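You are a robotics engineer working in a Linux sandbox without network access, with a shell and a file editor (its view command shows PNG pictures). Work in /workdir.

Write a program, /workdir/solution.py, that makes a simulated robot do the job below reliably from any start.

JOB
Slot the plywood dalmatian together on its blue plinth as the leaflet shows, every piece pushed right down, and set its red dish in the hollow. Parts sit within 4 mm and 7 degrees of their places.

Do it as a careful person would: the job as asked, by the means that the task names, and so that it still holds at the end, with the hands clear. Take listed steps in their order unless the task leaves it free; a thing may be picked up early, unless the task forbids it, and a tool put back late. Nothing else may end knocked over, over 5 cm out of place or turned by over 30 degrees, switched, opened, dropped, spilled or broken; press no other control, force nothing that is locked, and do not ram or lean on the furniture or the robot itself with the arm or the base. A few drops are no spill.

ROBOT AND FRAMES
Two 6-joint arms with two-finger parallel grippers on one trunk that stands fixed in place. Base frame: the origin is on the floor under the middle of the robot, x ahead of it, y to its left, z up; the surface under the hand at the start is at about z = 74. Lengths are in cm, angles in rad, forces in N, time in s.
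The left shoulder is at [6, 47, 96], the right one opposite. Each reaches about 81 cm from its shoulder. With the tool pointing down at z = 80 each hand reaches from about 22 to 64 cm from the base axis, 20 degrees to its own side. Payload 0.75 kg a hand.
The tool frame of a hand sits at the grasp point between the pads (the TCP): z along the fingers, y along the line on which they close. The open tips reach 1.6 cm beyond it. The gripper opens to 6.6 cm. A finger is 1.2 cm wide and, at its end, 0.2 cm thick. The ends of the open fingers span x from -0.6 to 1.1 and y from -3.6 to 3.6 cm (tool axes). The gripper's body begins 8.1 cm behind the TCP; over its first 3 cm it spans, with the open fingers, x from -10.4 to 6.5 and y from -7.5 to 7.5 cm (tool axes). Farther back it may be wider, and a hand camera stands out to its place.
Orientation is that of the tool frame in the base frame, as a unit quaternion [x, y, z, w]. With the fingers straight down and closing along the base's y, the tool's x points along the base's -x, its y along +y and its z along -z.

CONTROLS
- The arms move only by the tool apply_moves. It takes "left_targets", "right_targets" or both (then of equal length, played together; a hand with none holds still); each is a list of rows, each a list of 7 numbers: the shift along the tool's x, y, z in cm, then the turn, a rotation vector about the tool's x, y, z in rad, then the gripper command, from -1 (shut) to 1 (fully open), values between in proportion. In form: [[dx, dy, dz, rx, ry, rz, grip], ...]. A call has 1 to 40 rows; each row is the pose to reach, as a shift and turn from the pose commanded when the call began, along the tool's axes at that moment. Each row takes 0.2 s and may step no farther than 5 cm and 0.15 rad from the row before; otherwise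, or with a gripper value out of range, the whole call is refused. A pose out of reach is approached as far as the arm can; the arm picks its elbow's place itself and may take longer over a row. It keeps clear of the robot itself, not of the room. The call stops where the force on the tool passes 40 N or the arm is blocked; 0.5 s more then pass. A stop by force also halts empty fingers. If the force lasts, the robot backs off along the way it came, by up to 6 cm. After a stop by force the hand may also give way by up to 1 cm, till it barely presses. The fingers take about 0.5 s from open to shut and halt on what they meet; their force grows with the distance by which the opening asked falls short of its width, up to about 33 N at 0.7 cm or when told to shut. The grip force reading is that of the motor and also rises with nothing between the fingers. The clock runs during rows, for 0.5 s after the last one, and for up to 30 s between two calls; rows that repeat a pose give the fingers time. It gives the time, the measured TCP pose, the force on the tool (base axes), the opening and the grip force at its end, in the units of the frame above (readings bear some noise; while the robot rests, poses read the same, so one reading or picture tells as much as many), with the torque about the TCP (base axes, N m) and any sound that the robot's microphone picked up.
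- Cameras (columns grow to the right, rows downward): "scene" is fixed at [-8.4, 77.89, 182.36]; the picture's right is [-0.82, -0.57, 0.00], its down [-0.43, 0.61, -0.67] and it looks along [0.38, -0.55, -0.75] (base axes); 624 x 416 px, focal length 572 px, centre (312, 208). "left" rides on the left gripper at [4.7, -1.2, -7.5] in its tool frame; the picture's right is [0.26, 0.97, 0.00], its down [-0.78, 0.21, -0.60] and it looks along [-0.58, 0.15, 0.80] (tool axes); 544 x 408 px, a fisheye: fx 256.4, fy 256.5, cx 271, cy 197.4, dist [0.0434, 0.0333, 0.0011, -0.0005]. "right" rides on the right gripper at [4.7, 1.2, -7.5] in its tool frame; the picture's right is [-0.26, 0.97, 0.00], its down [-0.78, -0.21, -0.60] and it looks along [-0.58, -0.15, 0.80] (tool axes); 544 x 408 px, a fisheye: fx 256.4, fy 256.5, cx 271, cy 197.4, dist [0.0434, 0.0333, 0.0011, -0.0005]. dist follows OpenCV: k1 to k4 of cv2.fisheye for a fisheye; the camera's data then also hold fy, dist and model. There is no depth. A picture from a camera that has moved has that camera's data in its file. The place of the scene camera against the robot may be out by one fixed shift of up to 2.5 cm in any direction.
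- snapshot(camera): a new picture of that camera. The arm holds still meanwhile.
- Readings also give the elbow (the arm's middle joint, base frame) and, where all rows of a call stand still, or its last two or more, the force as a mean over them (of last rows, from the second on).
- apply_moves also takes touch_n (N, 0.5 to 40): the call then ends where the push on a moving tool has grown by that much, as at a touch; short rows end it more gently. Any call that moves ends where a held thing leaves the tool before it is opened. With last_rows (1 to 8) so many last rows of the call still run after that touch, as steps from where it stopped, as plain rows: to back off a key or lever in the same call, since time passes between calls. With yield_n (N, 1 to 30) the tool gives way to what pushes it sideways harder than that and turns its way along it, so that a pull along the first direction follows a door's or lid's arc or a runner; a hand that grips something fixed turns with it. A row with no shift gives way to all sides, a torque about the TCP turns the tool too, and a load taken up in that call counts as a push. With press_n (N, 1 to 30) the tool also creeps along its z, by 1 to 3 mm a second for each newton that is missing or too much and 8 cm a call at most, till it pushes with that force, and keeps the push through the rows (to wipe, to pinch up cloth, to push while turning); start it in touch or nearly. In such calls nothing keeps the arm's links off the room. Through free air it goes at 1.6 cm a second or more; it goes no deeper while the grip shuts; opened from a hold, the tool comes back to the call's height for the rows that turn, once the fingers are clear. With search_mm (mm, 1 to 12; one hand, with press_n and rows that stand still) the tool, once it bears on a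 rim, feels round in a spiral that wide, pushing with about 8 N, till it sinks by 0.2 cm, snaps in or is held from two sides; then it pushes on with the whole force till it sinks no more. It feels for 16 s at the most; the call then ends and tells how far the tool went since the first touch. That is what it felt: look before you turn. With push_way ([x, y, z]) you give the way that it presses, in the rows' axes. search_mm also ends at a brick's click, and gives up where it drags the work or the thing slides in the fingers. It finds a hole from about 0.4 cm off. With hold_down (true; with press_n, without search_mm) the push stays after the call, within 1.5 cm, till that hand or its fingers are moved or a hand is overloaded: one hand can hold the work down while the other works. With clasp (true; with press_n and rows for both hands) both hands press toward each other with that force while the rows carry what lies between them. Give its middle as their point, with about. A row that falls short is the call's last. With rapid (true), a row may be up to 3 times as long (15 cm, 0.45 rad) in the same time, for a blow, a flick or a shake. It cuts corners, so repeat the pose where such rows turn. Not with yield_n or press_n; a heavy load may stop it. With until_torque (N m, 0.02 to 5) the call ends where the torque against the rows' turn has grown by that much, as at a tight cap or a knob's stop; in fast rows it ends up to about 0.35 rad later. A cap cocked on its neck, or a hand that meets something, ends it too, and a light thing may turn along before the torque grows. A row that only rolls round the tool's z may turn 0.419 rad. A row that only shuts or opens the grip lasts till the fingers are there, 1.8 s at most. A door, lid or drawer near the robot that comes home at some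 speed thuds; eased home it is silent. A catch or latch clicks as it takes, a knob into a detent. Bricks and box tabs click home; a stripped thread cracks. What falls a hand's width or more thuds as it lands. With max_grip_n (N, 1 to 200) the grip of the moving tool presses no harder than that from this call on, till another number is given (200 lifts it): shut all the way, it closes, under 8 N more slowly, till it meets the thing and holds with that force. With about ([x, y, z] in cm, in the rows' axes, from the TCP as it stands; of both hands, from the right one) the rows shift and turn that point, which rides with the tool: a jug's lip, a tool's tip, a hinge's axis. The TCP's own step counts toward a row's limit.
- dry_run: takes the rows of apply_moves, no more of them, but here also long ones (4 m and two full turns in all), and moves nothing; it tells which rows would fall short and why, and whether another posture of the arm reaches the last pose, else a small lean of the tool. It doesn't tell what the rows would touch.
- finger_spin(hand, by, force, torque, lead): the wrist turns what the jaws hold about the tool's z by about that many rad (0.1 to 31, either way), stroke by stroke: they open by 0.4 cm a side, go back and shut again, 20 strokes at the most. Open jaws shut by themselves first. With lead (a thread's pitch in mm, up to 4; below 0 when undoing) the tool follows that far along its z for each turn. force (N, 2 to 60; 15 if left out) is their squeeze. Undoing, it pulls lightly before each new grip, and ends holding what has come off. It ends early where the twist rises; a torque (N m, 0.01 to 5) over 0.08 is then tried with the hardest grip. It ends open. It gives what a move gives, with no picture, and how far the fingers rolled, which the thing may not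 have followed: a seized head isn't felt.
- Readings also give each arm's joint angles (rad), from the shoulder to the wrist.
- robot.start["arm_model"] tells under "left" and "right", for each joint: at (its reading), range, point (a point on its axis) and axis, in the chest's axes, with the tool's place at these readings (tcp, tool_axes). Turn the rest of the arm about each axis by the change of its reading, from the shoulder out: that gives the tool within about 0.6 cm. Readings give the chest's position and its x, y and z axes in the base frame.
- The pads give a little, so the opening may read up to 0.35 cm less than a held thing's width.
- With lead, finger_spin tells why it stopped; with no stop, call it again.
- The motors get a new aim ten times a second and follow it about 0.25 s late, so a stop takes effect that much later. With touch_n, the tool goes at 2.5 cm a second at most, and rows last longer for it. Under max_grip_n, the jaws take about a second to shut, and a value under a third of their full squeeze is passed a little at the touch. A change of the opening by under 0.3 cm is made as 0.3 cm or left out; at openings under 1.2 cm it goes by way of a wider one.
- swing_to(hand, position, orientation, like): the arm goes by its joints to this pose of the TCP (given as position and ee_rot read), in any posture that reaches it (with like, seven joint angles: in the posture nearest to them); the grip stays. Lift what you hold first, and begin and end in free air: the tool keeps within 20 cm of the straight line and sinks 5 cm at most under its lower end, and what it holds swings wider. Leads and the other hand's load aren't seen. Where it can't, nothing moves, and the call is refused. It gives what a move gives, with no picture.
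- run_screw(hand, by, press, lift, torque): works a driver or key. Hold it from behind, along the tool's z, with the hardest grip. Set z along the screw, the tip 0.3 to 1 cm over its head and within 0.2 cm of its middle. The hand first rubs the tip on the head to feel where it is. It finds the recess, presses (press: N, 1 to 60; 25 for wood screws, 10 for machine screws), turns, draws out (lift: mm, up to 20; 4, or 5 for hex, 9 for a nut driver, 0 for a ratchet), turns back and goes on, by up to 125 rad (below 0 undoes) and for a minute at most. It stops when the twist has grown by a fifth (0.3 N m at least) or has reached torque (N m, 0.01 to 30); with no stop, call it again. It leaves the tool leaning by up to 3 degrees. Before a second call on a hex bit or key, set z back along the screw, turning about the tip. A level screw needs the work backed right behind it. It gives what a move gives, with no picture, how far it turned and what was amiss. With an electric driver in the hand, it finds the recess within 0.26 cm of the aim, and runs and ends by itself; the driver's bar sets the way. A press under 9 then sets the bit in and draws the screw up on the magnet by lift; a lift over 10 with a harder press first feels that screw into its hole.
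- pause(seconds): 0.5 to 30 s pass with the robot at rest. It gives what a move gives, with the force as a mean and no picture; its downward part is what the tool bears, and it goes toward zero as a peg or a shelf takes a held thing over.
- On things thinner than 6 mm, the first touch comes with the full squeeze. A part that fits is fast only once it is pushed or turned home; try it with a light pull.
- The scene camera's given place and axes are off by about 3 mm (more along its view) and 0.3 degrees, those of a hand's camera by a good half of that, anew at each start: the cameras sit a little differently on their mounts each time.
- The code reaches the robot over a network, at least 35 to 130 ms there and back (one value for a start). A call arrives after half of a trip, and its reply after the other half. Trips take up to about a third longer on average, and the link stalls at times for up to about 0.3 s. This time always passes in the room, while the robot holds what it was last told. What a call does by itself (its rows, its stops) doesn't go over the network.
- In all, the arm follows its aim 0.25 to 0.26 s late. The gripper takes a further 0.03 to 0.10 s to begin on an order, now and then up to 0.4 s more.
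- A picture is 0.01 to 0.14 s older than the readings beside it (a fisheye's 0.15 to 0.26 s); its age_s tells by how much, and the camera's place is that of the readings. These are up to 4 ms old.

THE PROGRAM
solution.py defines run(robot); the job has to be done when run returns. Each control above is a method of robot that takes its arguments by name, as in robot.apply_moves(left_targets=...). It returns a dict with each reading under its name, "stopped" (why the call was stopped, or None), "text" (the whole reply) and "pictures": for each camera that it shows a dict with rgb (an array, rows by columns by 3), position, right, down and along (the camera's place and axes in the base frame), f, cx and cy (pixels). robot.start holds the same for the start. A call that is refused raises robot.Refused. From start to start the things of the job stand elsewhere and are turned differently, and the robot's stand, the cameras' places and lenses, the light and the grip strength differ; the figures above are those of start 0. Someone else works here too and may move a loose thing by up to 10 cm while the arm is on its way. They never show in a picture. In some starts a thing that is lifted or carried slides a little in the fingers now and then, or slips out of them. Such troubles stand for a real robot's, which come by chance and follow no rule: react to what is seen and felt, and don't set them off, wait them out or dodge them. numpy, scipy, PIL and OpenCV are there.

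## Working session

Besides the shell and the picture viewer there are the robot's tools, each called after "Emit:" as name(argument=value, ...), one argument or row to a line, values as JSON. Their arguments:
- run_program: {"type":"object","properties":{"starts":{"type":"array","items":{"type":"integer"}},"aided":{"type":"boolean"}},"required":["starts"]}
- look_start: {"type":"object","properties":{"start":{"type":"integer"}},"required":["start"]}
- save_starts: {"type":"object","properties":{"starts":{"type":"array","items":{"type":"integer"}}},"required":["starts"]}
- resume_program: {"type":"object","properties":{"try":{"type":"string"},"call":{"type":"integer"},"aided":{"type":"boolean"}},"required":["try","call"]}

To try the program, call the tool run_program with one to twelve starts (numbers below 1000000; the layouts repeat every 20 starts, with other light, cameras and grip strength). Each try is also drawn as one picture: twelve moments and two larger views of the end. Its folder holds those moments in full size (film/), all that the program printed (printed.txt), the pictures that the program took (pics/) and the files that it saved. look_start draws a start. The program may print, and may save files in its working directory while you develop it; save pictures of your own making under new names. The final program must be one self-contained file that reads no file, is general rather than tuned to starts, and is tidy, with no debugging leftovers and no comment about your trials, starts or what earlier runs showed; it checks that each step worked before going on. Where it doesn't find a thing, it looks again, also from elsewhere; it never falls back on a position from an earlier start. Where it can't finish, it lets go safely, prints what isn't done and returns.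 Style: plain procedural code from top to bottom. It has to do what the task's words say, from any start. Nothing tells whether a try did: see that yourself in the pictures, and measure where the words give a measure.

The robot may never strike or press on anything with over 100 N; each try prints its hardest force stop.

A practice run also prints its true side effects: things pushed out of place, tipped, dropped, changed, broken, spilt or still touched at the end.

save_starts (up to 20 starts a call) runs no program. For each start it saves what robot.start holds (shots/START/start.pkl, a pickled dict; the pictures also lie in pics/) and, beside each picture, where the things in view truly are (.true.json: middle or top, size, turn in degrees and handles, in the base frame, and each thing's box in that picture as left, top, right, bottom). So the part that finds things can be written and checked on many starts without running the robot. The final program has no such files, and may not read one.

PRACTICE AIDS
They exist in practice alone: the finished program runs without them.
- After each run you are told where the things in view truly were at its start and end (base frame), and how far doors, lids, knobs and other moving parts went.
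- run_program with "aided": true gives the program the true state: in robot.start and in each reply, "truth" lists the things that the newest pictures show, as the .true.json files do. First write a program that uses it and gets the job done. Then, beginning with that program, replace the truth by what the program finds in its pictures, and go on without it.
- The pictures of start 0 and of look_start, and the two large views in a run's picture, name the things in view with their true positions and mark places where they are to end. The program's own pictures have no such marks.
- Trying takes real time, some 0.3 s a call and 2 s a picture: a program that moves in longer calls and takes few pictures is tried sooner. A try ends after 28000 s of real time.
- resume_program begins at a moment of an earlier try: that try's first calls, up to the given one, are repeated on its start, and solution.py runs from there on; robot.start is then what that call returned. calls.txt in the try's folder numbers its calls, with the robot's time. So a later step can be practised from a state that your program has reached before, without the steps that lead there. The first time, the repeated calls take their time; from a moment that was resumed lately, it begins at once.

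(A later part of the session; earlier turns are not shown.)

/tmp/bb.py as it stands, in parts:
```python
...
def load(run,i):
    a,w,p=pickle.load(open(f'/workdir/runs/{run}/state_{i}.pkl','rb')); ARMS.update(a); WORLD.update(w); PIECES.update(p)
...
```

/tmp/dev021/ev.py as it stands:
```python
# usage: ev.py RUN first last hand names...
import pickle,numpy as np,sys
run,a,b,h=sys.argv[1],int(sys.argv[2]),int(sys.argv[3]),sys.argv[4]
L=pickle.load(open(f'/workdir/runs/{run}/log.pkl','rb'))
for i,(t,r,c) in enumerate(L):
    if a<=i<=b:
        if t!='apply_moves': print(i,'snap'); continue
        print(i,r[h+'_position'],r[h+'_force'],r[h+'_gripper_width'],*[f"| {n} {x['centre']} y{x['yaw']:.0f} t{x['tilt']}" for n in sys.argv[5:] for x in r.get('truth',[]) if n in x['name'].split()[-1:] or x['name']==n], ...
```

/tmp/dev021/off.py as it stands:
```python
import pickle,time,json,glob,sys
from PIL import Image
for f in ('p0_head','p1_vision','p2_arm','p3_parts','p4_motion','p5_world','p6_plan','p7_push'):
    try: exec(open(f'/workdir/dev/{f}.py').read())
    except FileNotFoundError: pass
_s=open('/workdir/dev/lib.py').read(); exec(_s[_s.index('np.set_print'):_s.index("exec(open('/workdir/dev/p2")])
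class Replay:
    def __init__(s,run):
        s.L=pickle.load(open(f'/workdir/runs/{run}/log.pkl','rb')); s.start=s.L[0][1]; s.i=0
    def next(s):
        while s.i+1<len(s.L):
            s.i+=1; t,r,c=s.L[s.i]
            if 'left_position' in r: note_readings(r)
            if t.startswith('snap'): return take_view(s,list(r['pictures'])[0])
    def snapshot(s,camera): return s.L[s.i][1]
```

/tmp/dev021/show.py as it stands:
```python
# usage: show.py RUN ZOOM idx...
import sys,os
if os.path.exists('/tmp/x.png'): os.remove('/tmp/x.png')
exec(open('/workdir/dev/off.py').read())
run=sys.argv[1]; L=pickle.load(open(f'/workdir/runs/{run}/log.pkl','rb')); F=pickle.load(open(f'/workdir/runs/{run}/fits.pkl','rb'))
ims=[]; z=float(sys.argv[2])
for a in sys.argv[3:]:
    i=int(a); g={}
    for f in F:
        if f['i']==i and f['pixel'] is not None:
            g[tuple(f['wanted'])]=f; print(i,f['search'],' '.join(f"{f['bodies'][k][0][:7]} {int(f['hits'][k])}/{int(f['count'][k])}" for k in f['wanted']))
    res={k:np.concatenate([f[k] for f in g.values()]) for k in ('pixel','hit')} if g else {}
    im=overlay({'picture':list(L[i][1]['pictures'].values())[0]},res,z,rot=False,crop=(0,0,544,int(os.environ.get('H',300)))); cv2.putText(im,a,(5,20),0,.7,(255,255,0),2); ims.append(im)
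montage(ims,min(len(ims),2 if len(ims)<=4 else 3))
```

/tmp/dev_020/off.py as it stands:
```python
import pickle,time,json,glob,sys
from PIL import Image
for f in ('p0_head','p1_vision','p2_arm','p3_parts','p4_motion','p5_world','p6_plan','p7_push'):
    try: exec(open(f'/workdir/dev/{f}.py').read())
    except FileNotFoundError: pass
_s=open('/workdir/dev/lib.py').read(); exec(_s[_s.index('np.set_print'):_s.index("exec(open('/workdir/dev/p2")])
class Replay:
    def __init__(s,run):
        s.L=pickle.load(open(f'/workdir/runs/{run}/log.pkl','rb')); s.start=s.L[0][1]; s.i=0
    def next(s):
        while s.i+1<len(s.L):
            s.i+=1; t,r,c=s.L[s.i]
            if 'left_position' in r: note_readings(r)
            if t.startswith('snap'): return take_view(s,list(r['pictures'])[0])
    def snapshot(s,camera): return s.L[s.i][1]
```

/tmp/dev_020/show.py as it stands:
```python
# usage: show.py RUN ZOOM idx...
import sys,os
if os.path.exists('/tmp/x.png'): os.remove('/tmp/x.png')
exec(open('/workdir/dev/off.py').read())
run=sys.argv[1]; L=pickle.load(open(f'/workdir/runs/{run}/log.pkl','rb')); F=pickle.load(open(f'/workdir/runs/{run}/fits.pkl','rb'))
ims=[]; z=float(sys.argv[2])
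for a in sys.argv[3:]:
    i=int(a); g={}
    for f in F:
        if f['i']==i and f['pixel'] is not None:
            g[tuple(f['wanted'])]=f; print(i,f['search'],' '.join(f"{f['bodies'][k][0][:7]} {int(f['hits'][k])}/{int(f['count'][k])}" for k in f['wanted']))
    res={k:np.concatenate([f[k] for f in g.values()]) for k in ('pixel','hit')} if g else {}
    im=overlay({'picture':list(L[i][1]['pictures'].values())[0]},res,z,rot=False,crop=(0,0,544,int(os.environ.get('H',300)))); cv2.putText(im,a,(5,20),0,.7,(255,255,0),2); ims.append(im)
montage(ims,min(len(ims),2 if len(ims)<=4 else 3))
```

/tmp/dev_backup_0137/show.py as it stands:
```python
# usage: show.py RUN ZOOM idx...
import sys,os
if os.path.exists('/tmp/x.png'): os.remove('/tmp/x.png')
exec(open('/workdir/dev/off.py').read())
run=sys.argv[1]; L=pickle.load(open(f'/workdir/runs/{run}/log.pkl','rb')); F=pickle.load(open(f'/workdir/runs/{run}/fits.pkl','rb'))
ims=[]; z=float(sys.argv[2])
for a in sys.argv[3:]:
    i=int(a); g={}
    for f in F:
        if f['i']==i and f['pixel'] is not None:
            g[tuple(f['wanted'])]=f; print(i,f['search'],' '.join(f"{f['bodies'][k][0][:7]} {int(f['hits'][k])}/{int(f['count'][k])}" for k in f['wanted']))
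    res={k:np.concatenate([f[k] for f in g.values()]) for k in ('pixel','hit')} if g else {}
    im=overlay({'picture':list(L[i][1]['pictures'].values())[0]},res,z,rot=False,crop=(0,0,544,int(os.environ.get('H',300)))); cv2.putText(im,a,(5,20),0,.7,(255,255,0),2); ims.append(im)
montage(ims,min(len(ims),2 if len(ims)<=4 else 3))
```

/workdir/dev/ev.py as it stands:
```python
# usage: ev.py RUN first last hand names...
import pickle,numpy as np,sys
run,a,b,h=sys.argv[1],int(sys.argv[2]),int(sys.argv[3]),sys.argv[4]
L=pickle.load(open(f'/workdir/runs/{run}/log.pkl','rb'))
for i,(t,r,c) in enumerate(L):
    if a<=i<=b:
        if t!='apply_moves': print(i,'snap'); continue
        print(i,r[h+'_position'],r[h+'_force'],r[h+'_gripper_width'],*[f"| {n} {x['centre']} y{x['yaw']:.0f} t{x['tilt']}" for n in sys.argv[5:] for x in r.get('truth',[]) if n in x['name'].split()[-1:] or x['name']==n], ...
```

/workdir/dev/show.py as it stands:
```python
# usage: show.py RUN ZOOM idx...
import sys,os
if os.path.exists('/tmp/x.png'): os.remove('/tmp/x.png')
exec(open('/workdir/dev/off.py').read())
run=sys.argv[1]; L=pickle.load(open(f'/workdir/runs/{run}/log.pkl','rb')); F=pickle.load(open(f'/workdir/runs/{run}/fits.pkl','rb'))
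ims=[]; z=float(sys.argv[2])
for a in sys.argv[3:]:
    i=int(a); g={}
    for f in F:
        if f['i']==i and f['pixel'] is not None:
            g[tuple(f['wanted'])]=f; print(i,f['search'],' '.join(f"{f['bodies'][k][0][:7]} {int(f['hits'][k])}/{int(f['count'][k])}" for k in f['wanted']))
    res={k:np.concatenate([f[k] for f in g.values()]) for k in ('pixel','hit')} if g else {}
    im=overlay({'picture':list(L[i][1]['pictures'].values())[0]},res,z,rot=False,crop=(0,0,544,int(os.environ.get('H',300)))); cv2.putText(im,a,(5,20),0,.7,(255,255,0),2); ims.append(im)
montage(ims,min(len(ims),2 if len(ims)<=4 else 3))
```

```bash
cd /workdir && python3 - <<'E'
import pickle,numpy as np
L=pickle.load(open('runs/023_start5/log.pkl','rb'))
for i in list(range(376,396))+list(range(474,480))+list(range(535,552)):
    t,r,c=L[i]
    if t!='apply_moves': continue
    tr=r.get('truth',[])
    print(i,r['left_position'],r['left_force'],r['left_gripper_width'],*[f"| {x['name'][:7]} {x['centre']} y{x['yaw']:.0f} t{x['tilt']}" for x in tr if x['name'] in ('small rib','backbone','hind legs')])
E
awk '/##### small rib b/,/##### collar/' runs/023_start5/debug.txt | cut -c1-150 | tail -22; H=408 python3 dev/show.py 023_start5 1.4 379 384 425 455
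```

```text
376 [40.17, -0.83, 90.57] [0.9, -1.0, 2.6] 0.31 | hind le [42.4, -0.8, 81.1] y119 t0 | small r [38.6, -3.0, 85.2] y119 t0 | small r [40.4, -1.9, 88.8] y119 t1 | backbon [36.1, -4.3, 86.0] y29 t0
377 [40.16, -0.82, 89.89] [1.9, -2.2, 2.4] 0.31 | hind le [42.4, -0.8, 81.1] y119 t0 | small r [38.6, -3.0, 85.2] y119 t0 | small r [40.4, -1.9, 88.1] y119 t1 | backbon [36.1, -4.3, 86.0] y29 t0
378 [40.19, -0.81, 89.39] [0.2, -1.8, 2.9] 0.31 | hind le [42.4, -0.8, 81.1] y119 t0 | small r [38.6, -3.0, 85.2] y119 t0 | small r [40.4, -1.9, 87.6] y120 t1 | backbon [36.1, -4.3, 86.0] y29 t0
380 [40.15, -0.79, 88.57] [1.0, -1.9, 2.1] 0.31 | hind le [42.4, -0.8, 81.1] y119 t0 | small r [38.6, -3.0, 85.2] y119 t0 | small r [40.4, -1.8, 86.8] y120 t1 | backbon [36.1, -4.3, 86.0] y29 t0
381 [40.18, -0.81, 87.85] [0.6, -1.1, 4.4] 0.31 | hind le [42.4, -0.8, 81.1] y119 t0 | small r [38.6, -3.0, 85.2] y119 t1 | small r [40.5, -1.9, 86.1] y120 t2 | backbon [36.1, -4.3, 86.0] y29 t1
382 [40.34, -0.99, 87.86] [-0.2, 1.7, 10.0] 0.31 | hind le [42.5, -0.9, 81.2] y119 t2 | small r [38.7, -3.2, 85.3] y119 t0 | small r [40.6, -2.1, 86.1] y120 t2 | backbon [36.3, -4.5, 86.1] y29 t0
383 [40.02, -0.74, 88.69] [2.4, -4.5, 1.0] 0.31 | hind le [42.3, -0.8, 81.1] y119 t0 | small r [38.5, -3.0, 85.2] y119 t0 | small r [40.3, -1.8, 86.9] y119 t1 | backbon [36.0, -4.4, 86.0] y29 t0
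385 [40.06, -0.77, 89.08] [-0.7, 0.7, 1.5] 0.31 | hind le [42.3, -0.8, 81.1] y119 t0 | small r [38.5, -3.0, 85.2] y119 t0 | small r [40.3, -1.8, 87.3] y119 t1 | backbon [36.0, -4.4, 86.0] y29 t0
386 [40.11, -0.78, 88.68] [1.3, -1.3, 2.6] 0.31 | hind le [42.3, -0.8, 81.1] y119 t0 | small r [38.5, -3.0, 85.2] y119 t0 | small r [40.4, -1.8, 86.9] y119 t1 | backbon [36.0, -4.4, 86.0] y29 t0
387 [40.15, -0.84, 87.93] [-0.1, -1.0, 2.6] 0.31 | hind le [42.3, -0.8, 81.1] y119 t0 | small r [38.5, -3.0, 85.2] y119 t0 | small r [40.4, -1.9, 86.2] y119 t1 | backbon [36.1, -4.3, 86.0] y29 t0
388 [40.31, -1.04, 87.9] [0.1, -0.6, 8.8] 0.31 | hind le [42.4, -1.0, 81.2] y119 t2 | small r [38.7, -3.2, 85.3] y119 t0 | small r [40.6, -2.1, 86.1] y119 t2 | backbon [36.2, -4.6, 86.1] y29 t0
389 [40.2, -0.62, 89.03] [0.4, -0.5, 0.9] 0.31 | hind le [42.4, -0.8, 81.1] y119 t1 | small r [38.6, -2.9, 85.2] y119 t0 | small r [40.4, -1.7, 87.3] y120 t1 | backbon [36.2, -4.3, 86.0] y29 t0
391 [40.13, -0.82, 89.22] [1.6, -1.1, 1.0] 0.31 | hind le [42.4, -0.8, 81.1] y119 t0 | small r [38.5, -3.0, 85.2] y119 t0 | small r [40.4, -1.9, 87.5] y119 t1 | backbon [36.1, -4.4, 86.0] y29 t0
392 [40.13, -0.84, 89.21] [1.5, -3.0, 1.5] 0.31 | hind le [42.3, -0.8, 81.1] y119 t0 | small r [38.5, -3.0, 85.2] y119 t0 | small r [40.4, -1.9, 87.4] y119 t1 | backbon [36.1, -4.4, 86.0] y29 t0
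393 [40.32, -0.68, 89.27] [1.5, -3.3, 2.1] 0.31 | hind le [42.5, -0.8, 81.1] y119 t2 | small r [38.7, -2.9, 85.2] y119 t0 | small r [40.6, -1.7, 87.5] y119 t1 | backbon [36.3, -4.3, 86.0] y29 t0
394 [40.44, -0.69, 88.93] [0.7, -1.9, 3.8] 0.31 | hind le [42.4, -0.8, 81.1] y119 t0 | small r [38.6, -3.0, 85.2] y119 t0 | small r [40.7, -1.8, 87.2] y119 t2 | backbon [36.1, -4.4, 86.0] y29 t0
395 [40.69, -0.86, 88.97] [1.6, -0.5, 9.3] 0.31 | hind le [42.6, -0.9, 81.2] y119 t3 | small r [38.9, -3.2, 85.3] y118 t1 | small r [41.0, -2.0, 87.3] y120 t3 | backbon [36.4, -4.5, 86.1] y29 t1
474 [40.31, -0.71, 88.52] [-0.4, 0.2, 2.1] 0.31 | hind le [42.5, -0.8, 81.1] y119 t1 | small r [38.7, -3.0, 85.2] y119 t0 | small r [40.6, -1.8, 86.6] y120 t2 | backbon [36.3, -4.3, 86.0] y29 t0
475 [40.41, -0.74, 87.84] [-0.9, -0.7, 3.4] 0.31 | hind le [42.5, -0.8, 81.1] y119 t2 | small r [38.8, -3.0, 85.2] y119 t0 | small r [40.7, -1.9, 85.9] y120 t2 | backbon [36.3, -4.3, 86.0] y29 t0
476 [40.52, -0.94, 87.84] [-2.1, 1.8, 8.4] 0.31 | hind le [42.6, -0.9, 81.2] y119 t3 | small r [38.9, -3.2, 85.3] y119 t0 | small r [40.8, -2.1, 86.0] y120 t3 | backbon [36.5, -4.6, 86.1] y29 t0
477 [40.33, -0.81, 89.34] [0.3, -1.3, 2.5] 0.31 | hind le [42.4, -0.9, 81.2] y119 t1 | small r [38.6, -3.1, 85.2] y119 t0 | small r [40.6, -1.9, 87.4] y120 t2 | backbon [36.2, -4.4, 86.0] y29 t0
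479 [40.34, -0.78, 88.69] [0.4, 0.1, 3.0] 0.31 | hind le [42.5, -0.9, 81.1] y119 t1 | small r [38.7, -3.0, 85.2] y119 t1 | small r [40.6, -1.9, 86.8] y120 t2 | backbon [36.2, -4.4, 86.0] y29 t1
535 [40.36, -0.45, 89.46] [0.3, -1.8, 2.7] 0.31 | hind le [42.5, -0.7, 81.1] y119 t2 | small r [38.8, -2.8, 85.2] y119 t0 | small r [40.6, -1.5, 87.0] y121 t2 | backbon [36.3, -4.2, 86.0] y29 t0
536 [40.36, -0.5, 88.73] [2.1, -0.6, 2.1] 0.31 | hind le [42.5, -0.6, 81.2] y119 t2 | small r [38.7, -2.7, 85.3] y120 t0 | small r [40.6, -1.6, 86.3] y121 t2 | backbon [36.2, -4.0, 86.0] y30 t0
537 [40.27, -0.56, 87.91] [1.4, -1.1, 2.8] 0.31 | hind le [42.4, -0.6, 81.2] y119 t2 | small r [38.6, -2.8, 85.2] y120 t0 | small r [40.5, -1.7, 85.5] y120 t2 | backbon [36.2, -4.1, 86.0] y30 t0
538 [40.43, -0.69, 87.78] [-0.7, -0.4, 7.5] 0.31 | hind le [42.5, -0.8, 81.1] y119 t2 | small r [38.8, -2.9, 85.2] y119 t2 | small r [40.7, -1.8, 85.3] y121 t1 | backbon [36.4, -4.3, 86.0] y29 t2
539 [40.38, -0.34, 89.44] [-2.0, 1.0, 1.0] 0.31 | hind le [42.5, -0.6, 81.2] y119 t3 | small r [38.7, -2.6, 85.3] y119 t1 | small r [40.6, -1.4, 87.0] y120 t2 | backbon [36.3, -3.9, 86.1] y29 t1
541 [40.53, -0.57, 89.57] [0.3, -1.0, 2.5] 0.31 | hind le [42.5, -0.7, 81.1] y119 t3 | small r [38.9, -2.8, 85.2] y119 t2 | small r [40.8, -1.7, 87.1] y120 t2 | backbon [36.4, -4.2, 86.0] y29 t2
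542 [40.55, -0.55, 88.78] [0.9, -1.7, 3.2] 0.31 | hind le [42.6, -0.7, 81.1] y119 t3 | small r [38.9, -2.8, 85.2] y119 t2 | small r [40.8, -1.7, 86.3] y120 t2 | backbon [36.4, -4.2, 86.1] y29 t2
543 [40.53, -0.54, 87.93] [0.2, -2.7, 2.9] 0.31 | hind le [42.6, -0.7, 81.1] y119 t3 | small r [38.9, -2.8, 85.2] y120 t2 | small r [40.8, -1.7, 85.5] y120 t2 | backbon [36.5, -4.2, 86.1] y30 t2
544 [40.66, -0.67, 87.79] [-0.4, -0.8, 7.3] 0.31 | hind le [42.6, -0.8, 81.2] y119 t3 | small r [39.1, -3.0, 85.3] y120 t3 | small r [40.9, -1.8, 85.4] y121 t1 | backbon [36.6, -4.4, 86.1] y30 t3
545 [40.7, -0.78, 87.76] [-1.0, -0.6, 12.0] 0.31 | hind le [42.7, -0.9, 81.2] y119 t3 | small r [39.1, -3.1, 85.3] y120 t2 | small r [41.0, -2.0, 85.4] y120 t1 | backbon [36.7, -4.5, 86.1] y30 t2
547 [40.74, -0.75, 87.89] [-4.9, 7.2, -0.5] 0.31 | hind le [42.6, -0.8, 81.2] y119 t3 | small r [39.1, -3.0, 85.3] y120 t3 | small r [40.9, -1.8, 85.4] y120 t3 | backbon [36.6, -4.4, 86.2] y30 t3
548 [40.61, -0.79, 87.93] [-0.9, 0.5, 0.5] 1.3 | hind le [42.6, -0.8, 81.1] y119 t2 | small r [38.9, -3.0, 85.3] y121 t2 | small r [40.8, -1.9, 85.2] y123 t2 | backbon [36.5, -4.4, 86.1] y30 t2
549 [40.73, -0.52, 91.22] [-0.5, 0.6, -4.0] 1.32 | hind le [42.4, -0.9, 81.1] y119 t0 | small r [38.5, -3.0, 85.2] y120 t0 | small r [40.4, -1.9, 85.2] y118 t0 | backbon [36.1, -4.4, 86.0] y29 t0
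551 [23.87, 38.42, 104.05] [1.6, -2.5, 2.5] 2.4 | hind le [42.4, -0.9, 81.1] y119 t0 | small r [38.5, -3.0, 85.2] y120 t0 | small r [40.4, -1.9, 85.2] y118 t0 | backbon [36.1, -4.4, 86.0] y29 t0
down 0.78 [[ 0.03 -0.05  0.84]] [1.1, -1.6, 2.1]
down 0.00 [[ 0.02 -0.23  0.7 ]] [1.7, -1.7, 8.8]
MISS 0.70
  held #533 [28/34] 1 0.83 [-0.   -0.    0.   -0.03 -0.01 -0.  ]
  dog #533 [1265/1337] [[0.22 0.02 0.01]] [[0.2  0.03 2.39]] [0.94]
settled 2.35 [[-0.04 -0.02  2.37]] 536
down 1.57 [[-0.06 -0.07  1.65]] [2.1, -0.6, 2.1]
down 0.78 [[-0.16 -0.08  0.83]] [1.4, -1.1, 2.8]
down 0.00 [[-0.08 -0.3   0.72]] [-0.7, -0.4, 7.5]
MISS 0.72
  held #540 [28/35] 1 0.81 [ 0.   -0.    0.   -0.03 -0.01  0.05]
  dog #540 [1252/1317] [[0.25 0.09 0.02]] [[0.21 0.1  2.27]] [0.94]
settled 2.35 [[-0.03 -0.06  2.41]] 542
down 1.57 [[ 0.01 -0.05  1.62]] [0.9, -1.7, 3.2]
down 0.78 [[-0.   -0.03  0.77]] [0.2, -2.7, 2.9]
down 0.00 [[ 0.06 -0.23  0.65]] [-0.4, -0.8, 7.3]
press [[ 0.04 -0.37  0.64]] [-1.0, -0.6, 12.0]
  held #546 [28/34] 1 0.83 [-0.   -0.    0.   -0.01 -0.01  0.  ]
  dog #546 [1047/1173] [[0.23 0.01 0.02]] [[ 0.2  -0.01  0.63]] [0.95]
relaxed [[-0.01  0.06  0.72]] [-4.9, 7.2, -0.5]
placed #550 [1286/1352] 0.84 [-0.    0.1  -0.04  0.5  -1.77 -0.08]
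##### collar 550
379 False small r 28/30
379 False plinth 49/57 hind le 198/207 front l 113/121 large r 174/184 small r 71/83 large r 184/193 large r 172/176 backbon 300/321 dish 0/0
384 False small r 28/30
384 False plinth 59/64 hind le 207/214 front l 138/144 large r 171/179 small r 54/63 large r 166/170 large r 156/159 backbon 268/284 dish 0/0
425 False small r 27/31
455 False small r 32/34
```

View /tmp/x.png

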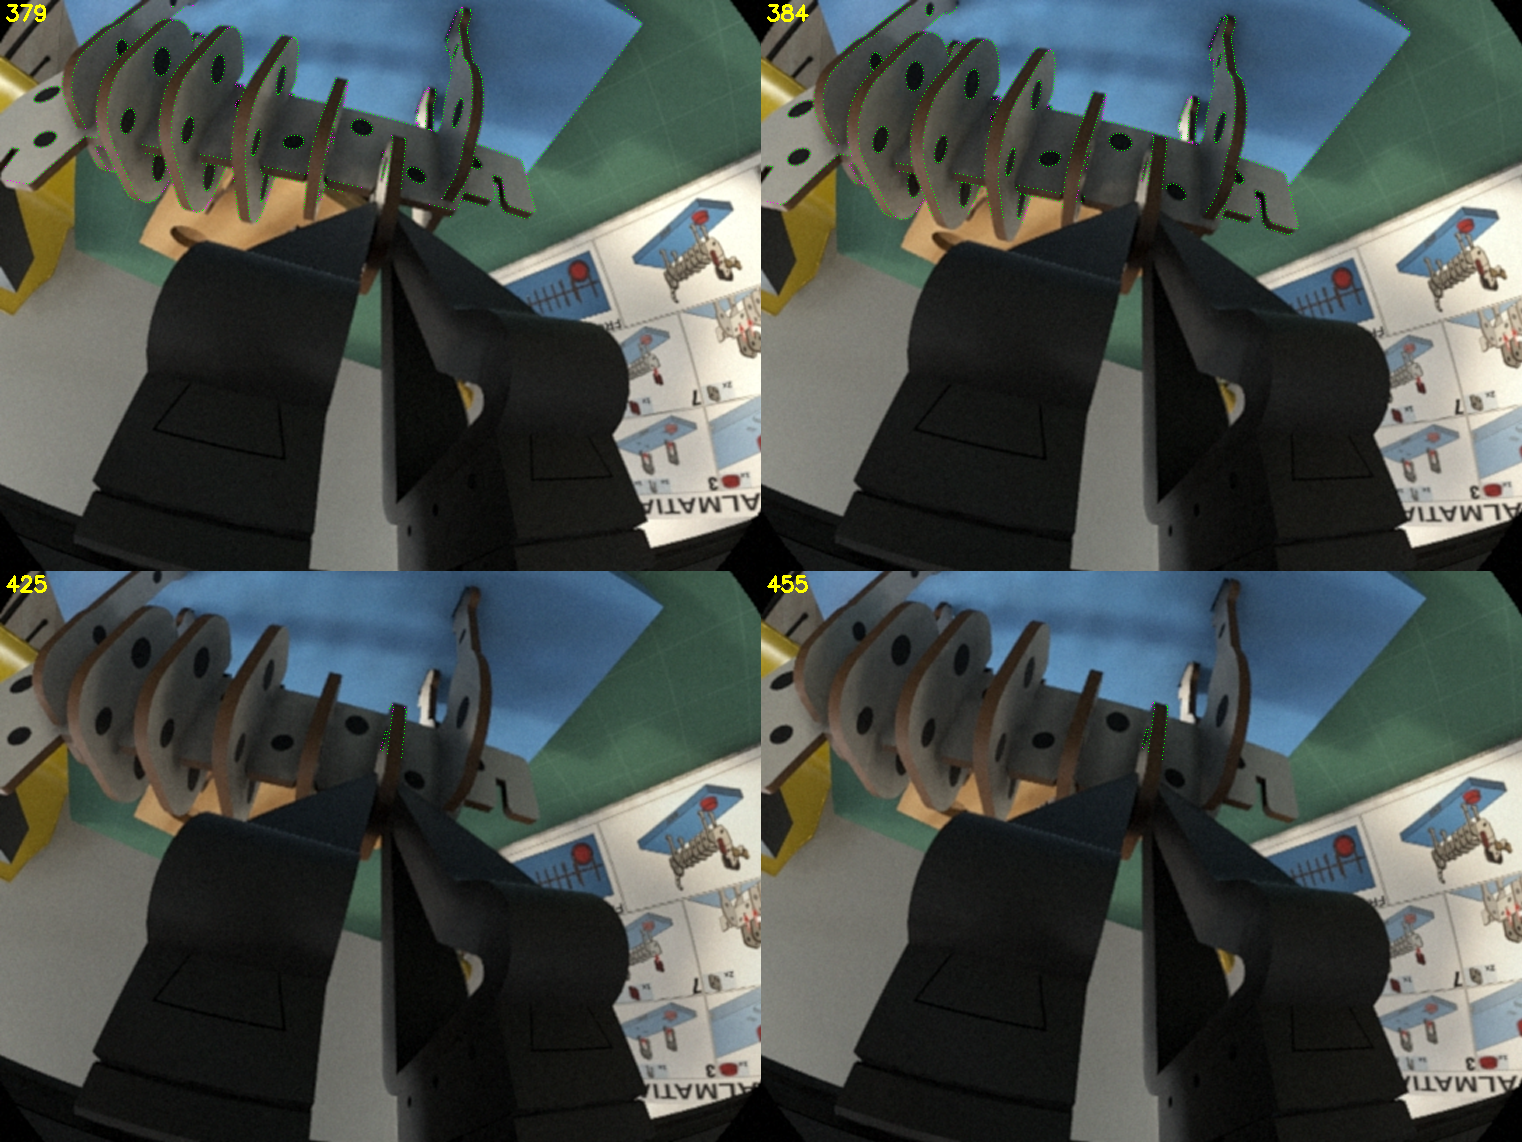

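```bash
cd /workdir && grep -n "FINGER_HULLS" -A8 dev/p1_vision.py | head -40; python3 dev/ev.py 023_start0 528 560 left head ears bone | cut -c1-210; python3 dev/ev.py 023_start0 471 488 right bone| cut -c1-210
```

```text
172:FINGER_HULLS = [
173-    np.array([(0.85, 0, 1.7), (0.85, 0.2, 1.7), (0.05, 0, 1.7), (0.05, 0.2, 1.7), (2.1, 0.2, -3.5), (2.1, 2.0, -3.5),
174-              (-2.7, 0.4, -5.5), (-2.7, 2.5, -5.5)]),
175-    np.array([(x, y, z) for x, z in [(2.6, -5.7), (2.75, -4.7), (2.2, -3.75), (1.2, -3.4), (-2.7, -5.5), (-2.7, -8)]
176-              for y in (0.2, 2.7)] + [(1.6, 0.2, -8), (1.6, 3.6, -8)])]
177-
178-
179-def free_pixels(picture, mount, opening):
180-    """Where the picture shows the room: not its rim, nor the hand's own fingers."""
--
185:        for hull in FINGER_HULLS:
186-            P = apply(inv(mount), hull * (1, side, 1) + (0, side * opening / 2, 0))
187-            P = ((P[:, None] + P[None]) / 2).reshape(-1, 3)
188-            cv2.fillConvexPoly(fingers, cv2.convexHull(to_pixels(picture, P).astype(np.int32)), 1)
189-    return free & (cv2.dilate(fingers, np.ones((11, 11), np.uint8)) == 0)
190-
191-
192-# ---------------------------------------------------------------- fitting shapes to a picture
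193-
528 [46.72, -4.18, 97.03] [-1.7, 1.8, 1.1] 0.32 | head [48.2, -6.5, 92.5] y179 t0 | ears [46.7, -6.7, 95.8] y89 t4 | bone [50.5, -6.5, 93.5] y-91 t0 
529 [46.76, -4.18, 96.43] [-2.8, 1.8, 1.4] 0.32 | head [48.2, -6.5, 92.5] y179 t0 | ears [46.7, -6.7, 95.2] y89 t4 | bone [50.5, -6.5, 93.5] y-91 t0 
530 [46.85, -4.21, 95.93] [1.6, -0.5, 1.4] 0.32 | head [48.3, -6.6, 92.5] y180 t2 | ears [46.8, -6.7, 94.7] y89 t4 | bone [50.6, -6.7, 93.5] y-91 t2 
531 [46.8, -4.37, 95.32] [7.5, -5.8, 4.8] 0.32 | head [48.3, -6.8, 92.4] y180 t3 | ears [46.8, -6.9, 94.1] y90 t3 | bone [50.5, -6.8, 93.4] y-91 t3 
532 [46.83, -4.38, 95.32] [2.5, -1.8, 5.2] 0.32 | head [48.3, -6.8, 92.4] y180 t3 | ears [46.8, -6.9, 94.1] y90 t3 | bone [50.6, -6.8, 93.4] y-91 t3 
533 snap
534 [46.77, -4.3, 95.45] [-6.8, 6.2, 0.4] 0.32 | head [48.2, -6.7, 92.5] y180 t4 | ears [46.7, -6.8, 94.2] y90 t4 | bone [50.5, -6.7, 93.5] y-90 t4 
535 [46.81, -4.34, 95.41] [-4.0, 5.0, 0.1] 2.02 | head [48.2, -6.9, 92.5] y180 t6 | ears [46.7, -7.1, 94.2] y90 t6 | bone [50.5, -7.0, 93.5] y-90 t6 
536 [46.75, -4.34, 99.1] [1.0, -0.5, -3.1] 2.02 | head [48.2, -6.9, 92.5] y180 t6 | ears [46.7, -7.1, 94.2] y90 t6 | bone [50.5, -7.0, 93.5] y-90 t6 
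537 snap
538 [30.33, 14.29, 102.73] [4.1, -4.7, 1.1] 2.4 | head [48.2, -6.9, 92.5] y180 t6 | ears [46.7, -7.1, 94.2] y90 t6 | bone [50.5, -7.0, 93.5] y-90 t6 
539 snap
540 [36.2, 4.56, 100.78] [0.6, -1.8, 2.2] 2.4 | head [48.2, -6.9, 92.5] y180 t6 | ears [46.7, -7.1, 94.2] y90 t6 | bone [50.5, -7.0, 93.5] y-90 t6 
541 snap
542 [23.58, 38.28, 104.0] [3.2, -1.7, 1.4] 2.4 | head [48.2, -6.9, 92.5] y180 t6 | ears [46.7, -7.1, 94.2] y90 t6 | bone [50.5, -7.0, 93.5] y-90 t6 
543 [23.53, 38.35, 103.98] [3.6, -0.7, 1.5] 2.4 | head [48.2, -6.9, 92.5] y180 t6 | ears [46.7, -7.1, 94.2] y90 t6 | bone [50.5, -7.0, 93.5] y-90 t6 
544 snap
545 [23.49, 38.36, 103.95] [2.3, -0.8, 0.5] 2.4 | head [48.2, -6.9, 92.5] y180 t6 | ears [46.7, -7.1, 94.2] y90 t6 | bone [50.5, -7.0, 93.5] y-90 t6 
546 snap
547 [23.47, 38.37, 103.94] [1.8, -0.6, 0.1] 2.4 | head [48.2, -6.9, 92.5] y180 t6 | ears [46.7, -7.1, 94.2] y90 t6 | bone [50.5, -7.0, 93.5] y-90 t6 
548 snap
549 [23.46, 38.37, 103.94] [2.2, -0.7, 0.2] 2.4 | head [48.2, -6.9, 92.5] y180 t6 | ears [46.7, -7.1, 94.2] y90 t6 | bone [50.5, -7.0, 93.5] y-90 t6 
550 [23.45, 38.38, 103.93] [2.3, -0.4, 2.1] 2.4 | head [48.2, -6.9, 92.5] y180 t7 | ears [46.7, -7.2, 94.2] y89 t7 | bone [50.5, -7.1, 93.5] y-91 t7 
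551 [23.44, 38.38, 103.93] [2.3, -1.0, 1.7] 2.4 | head [48.3, -6.9, 92.5] y180 t7 | ears [46.8, -7.2, 94.2] y89 t7 | bone [50.5, -7.1, 93.5] y-91 t7 
552 [23.44, 38.38, 103.92] [1.4, -0.6, 0.6] 2.4 | head [48.3, -6.9, 92.4] y180 t6 | ears [46.8, -7.1, 94.2] y90 t7 | bone [50.6, -7.0, 93.4] y-91 t6 
553 [23.43, 38.39, 103.92] [0.7, -0.6, 0.4] 2.4 | head [48.7, -6.7, 92.4] y180 t1 | ears [47.2, -6.7, 94.2] y90 t2 | bone [51.0, -6.7, 93.4] y-91 t1 
554 [23.42, 38.39, 103.92] [1.9, -0.6, -0.1] 2.4 | head [48.5, -6.7, 92.4] y180 t0 | ears [47.1, -6.7, 94.2] y90 t2 | bone [50.8, -6.7, 93.4] y-91 t0 
555 [23.42, 38.39, 103.91] [1.4, -0.9, 0.5] 2.4 | head [48.5, -6.8, 92.4] y179 t0 | ears [47.1, -6.8, 94.2] y90 t2 | bone [50.8, -6.8, 93.4] y-92 t0 
556 [23.42, 38.39, 103.91] [1.2, -1.1, 0.3] 2.4 | head [48.4, -6.8, 92.4] y179 t1 | ears [46.9, -6.7, 94.2] y89 t1 | bone [50.7, -6.8, 93.4] y-92 t1 
557 [23.41, 38.4, 103.9] [1.2, -0.7, -0.5] 2.4 | head [48.5, -6.6, 92.4] y179 t1 | ears [47.1, -6.6, 94.2] y90 t1 | bone [50.8, -6.6, 93.4] y-92 t1 
558 [23.41, 38.41, 103.9] [1.5, -0.8, -0.3] 2.4 | head [48.5, -6.6, 92.4] y179 t1 | ears [47.0, -6.6, 94.2] y90 t1 | bone [50.8, -6.6, 93.4] y-92 t1 
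559 [23.41, 38.41, 103.9] [0.9, -0.9, 0.3] 2.4 | head [48.4, -6.6, 92.5] y179 t0 | ears [46.9, -6.6, 94.3] y89 t2 | bone [50.7, -6.6, 93.5] y-91 t0 
560 [23.4, 38.41, 103.9] [1.8, -1.4, -0.8] 2.4 | head [48.3, -6.6, 92.5] y179 t0 | ears [46.8, -6.6, 94.2] y89 t0 | bone [50.6, -6.6, 93.5] y-91 t0 
471 [38.05, -22.41, 78.4] [-0.2, 0.6, 3.0] 2.43 | bone [38.0, -19.9, 76.7] y-92 t0 
472 [37.91, -22.58, 78.45] [3.9, 3.0, -3.8] 2.43 | bone [38.0, -19.9, 76.7] y-92 t0 
473 [38.31, -22.74, 78.64] [0.0, -0.4, -1.8] 2.43 | bone [38.0, -19.9, 76.7] y-92 t0 
474 [38.35, -22.73, 78.66] [0.0, 0.3, 0.1] 0.32 | bone [38.0, -19.9, 76.7] y-91 t1 
475 [38.26, -22.91, 80.93] [0.6, -0.3, -3.6] 0.32 | bone [37.9, -20.2, 78.9] y-91 t1 
476 snap
477 [38.23, -22.26, 83.09] [0.0, -1.2, -3.5] 0.32 | bone [38.0, -19.7, 81.0] y-92 t2 
478 snap
479 [38.1, -22.29, 81.11] [-0.8, -0.9, 2.3] 0.32 | bone [37.8, -19.7, 79.0] y-92 t2 
480 snap
481 [38.39, -22.33, 81.41] [0.1, 0.3, 1.6] 0.32 | bone [38.2, -19.7, 79.3] y-92 t2 
482 [38.26, -22.35, 80.5] [0.9, 0.6, 2.9] 0.32 | bone [38.0, -19.7, 78.4] y-92 t2 
483 [38.27, -22.32, 79.72] [-0.1, -2.3, 4.4] 0.32 | bone [38.0, -19.7, 77.7] y-92 t2 
484 [38.31, -22.42, 79.49] [-0.3, -4.7, 8.3] 0.32 | bone [38.0, -19.7, 77.5] y-91 t1 
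485 snap
486 [38.3, -22.42, 79.5] [-0.3, -0.4, -4.1] 0.32 | bone [38.0, -19.8, 77.5] y-91 t1 
487 [38.44, -22.46, 79.58] [0.5, -1.1, -3.8] 2.02 | bone [38.0, -19.9, 76.7] y-92 t0 
488 [38.23, -22.42, 81.64] [-0.6, -0.6, -3.9] 2.02 | bone [38.0, -19.9, 76.7] y-92 t0 
```

```bash
cd /workdir && cat > /tmp/gf.py <<'E'
import pickle,numpy as np,sys,glob,re,collections
S=collections.defaultdict(list)
for d in sorted(glob.glob('/workdir/runs/02[13]_*')):
    t=open(d+'/debug.txt').read(); L=pickle.load(open(d+'/log.pkl','rb'))
    for m in re.finditer(r'===== ([a-z ]+) \((\d+), ([\d.-]+), array\(\[(.*?)\]\)\) [\d.]+ (\d+)',t):
        name,tilt,n=m[1],int(m[2]),int(m[5]); h='right' if name in('dish','backbone','collar','tail','head','bone') else 'left'
        prev=None
        for i in range(n,min(n+16,len(L))):
            r=L[i][1]
            if L[i][0]!='apply_moves': continue
            if prev is not None and r[h+'_gripper_width']<prev[h+'_gripper_width']-1 and r[h+'_grasp_force']>8:
                S[name[:9]].append(f"{tilt}:{prev[h+'_force'][2]:.0f}/{r[h+'_force'][2]:.0f}"); break
            prev=r
for k,v in S.items(): print(k,' '.join(v))
E
python3 /tmp/gf.py
```

```text
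dish 20:12/8 20:5/7 30:4/5 30:-0/-0 30:6/7 30:10/10 20:6/6 20:7/6 30:9/6 20:2/5 20:5/5 20:3/6 20:2/4 30:19/19 30:6/3 30:8/8 30:10/8 30:-4/0 20:7/7 20:8/12 20:2/1 20:-2/-0 30:6/6 20:2/3 20:1/-0 30:17/16
front leg 25:2/4 25:-2/1 25:-1/-1 25:2/4 25:-2/-0 25:2/4 25:2/5 25:-0/0 25:2/4 25:2/2 25:-1/-0 25:2/4 25:1/1 25:1/1 25:2/3 25:0/2 25:-2/-0 25:2/1 25:-1/0 25:2/2 30:-2/0 25:1/5 25:2/3 25:1/6
hind legs 25:1/5 25:-2/0 25:1/3 25:2/3 25:1/3 25:3/2 25:2/3 25:2/3 25:2/1 25:3/4 25:1/5 25:1/5 25:1/4 25:2/5 25:2/3 30:1/0 25:1/0 25:2/4 25:1/4 25:3/4 25:1/4 25:2/5 25:-2/0 25:2/4
backbone 20:2/1 10:3/4 20:3/4 15:0/3 15:1/4 20:0/-0 5:1/5 15:-1/-0 15:1/7 20:2/4 20:10/11 25:-3/-0 15:1/0 10:-1/-0 15:-2/-0 20:2/6 10:2/7 20:2/1 25:0/0 15:1/2 20:-1/-1 15:10/9
large rib 25:2/5 25:1/1 25:2/3 25:3/4 25:2/5 25:2/4 25:3/2 25:2/2 25:2/5 25:-2/-0 25:2/2 25:1/2 25:-1/0 25:1/3 25:1/4 25:2/2 25:2/3 25:2/5 25:-0/1 25:2/2 25:3/3 25:-2/0 25:2/2 25:-3/-1 25:2/3 25:2/4 25:2/3 25:1/0 25:3/1 25:-3/1 25:2/1 25:-1/0 25:3/3 25:2/4 25:2/3 25:-3/0 25:2/4 25:-2/0 25:2/4 25:2/1 25:2/4 25:2/1 25:-0/-0 25:1/0 25:3/5 25:2/4 25:2/3 25:2/4 25:-0/1 25:1/4 25:2/4 25:2/4 25:2/4 25:3/4 25:2/3 25:2/3 25:2/3 25:-2/-0 25:1/3 25:2/4 25:-2/0 25:2/4 25:2/2 25:-3/0 25:2/3 25:2/4
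small rib 25:1/2 25:1/3 25:2/2 25:-4/-0 25:2/3 25:3/2 25:2/1 25:2/4 25:1/1 25:2/2 25:2/4 25:2/8 25:2/3 25:2/3 25:2/3 25:2/3 25:1/4 25:2/4 25:2/3 25:2/2 25:1/1 25:2/3 25:-3/-0 25:1/4 25:3/2 25:1/3 25:2/2 25:3/3 25:2/3 25:-2/0 25:2/2 25:2/2 25:2/4 25:3/6 25:3/4 25:1/4 25:1/1 25:2/2 25:2/4 25:1/4 25:2/2 25:-1/-0 25:-2/-0 25:2/5
collar 25:2/2 25:2/4 25:1/1 25:-2/-0 25:-1/-0 25:-0/0 25:1/-0 25:2/2 25:2/4 25:2/5 25:-2/-1 25:2/2 25:2/4 25:2/3 25:1/0 25:2/3 25:1/0 25:2/1 25:1/4 25:1/0 25:0/2 25:-3/1
rump 25:1/1 25:-3/0 25:2/3 25:1/1 25:-4/0 25:1/5 30:2/3 25:2/2 25:2/3 25:-1/1 25:2/1 25:1/0 25:1/1 25:2/3 25:2/3 25:2/1 25:1/4 25:1/3 25:2/2 25:1/0 25:2/3 30:1/1
tail 30:2/3 30:1/4 25:2/3 30:2/4 30:3/4 30:-4/-1 30:2/4 30:2/4 30:2/3 25:2/1 30:2/4 30:1/5 30:2/4 30:2/5 30:1/3 30:2/4 25:2/5 30:1/0 30:-2/-1 30:2/4
head 25:2/2 15:2/5 25:2/4 25:2/1 25:-2/0 15:1/4 25:2/5 20:-1/0 25:2/5 25:2/3 20:-1/-0 15:-3/0 25:2/3 25:1/3 20:2/5 25:2/4 25:-2/-0 20:2/4 25:1/5 20:2/4
bone 25:3/2 25:1/2 25:6/3 25:-3/-0 25:2/2 25:2/2 25:3/1 25:2/4 25:13/16 30:-2/0 30:3/3 25:4/3 25:-2/0 25:2/4 25:2/4 25:1/1 25:2/1 30:2/1 25:0/2 30:2/4
ears 25:-2/-0 25:3/2 40:-3/-0 25:2/4 25:0/0 25:1/3 25:3/1 25:0/1 50:4/3 25:-2/-0 25:2/4 35:-3/0 25:1/2 25:2/4 40:2/3 25:-3/-1 30:1/3 25:-2/1
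```

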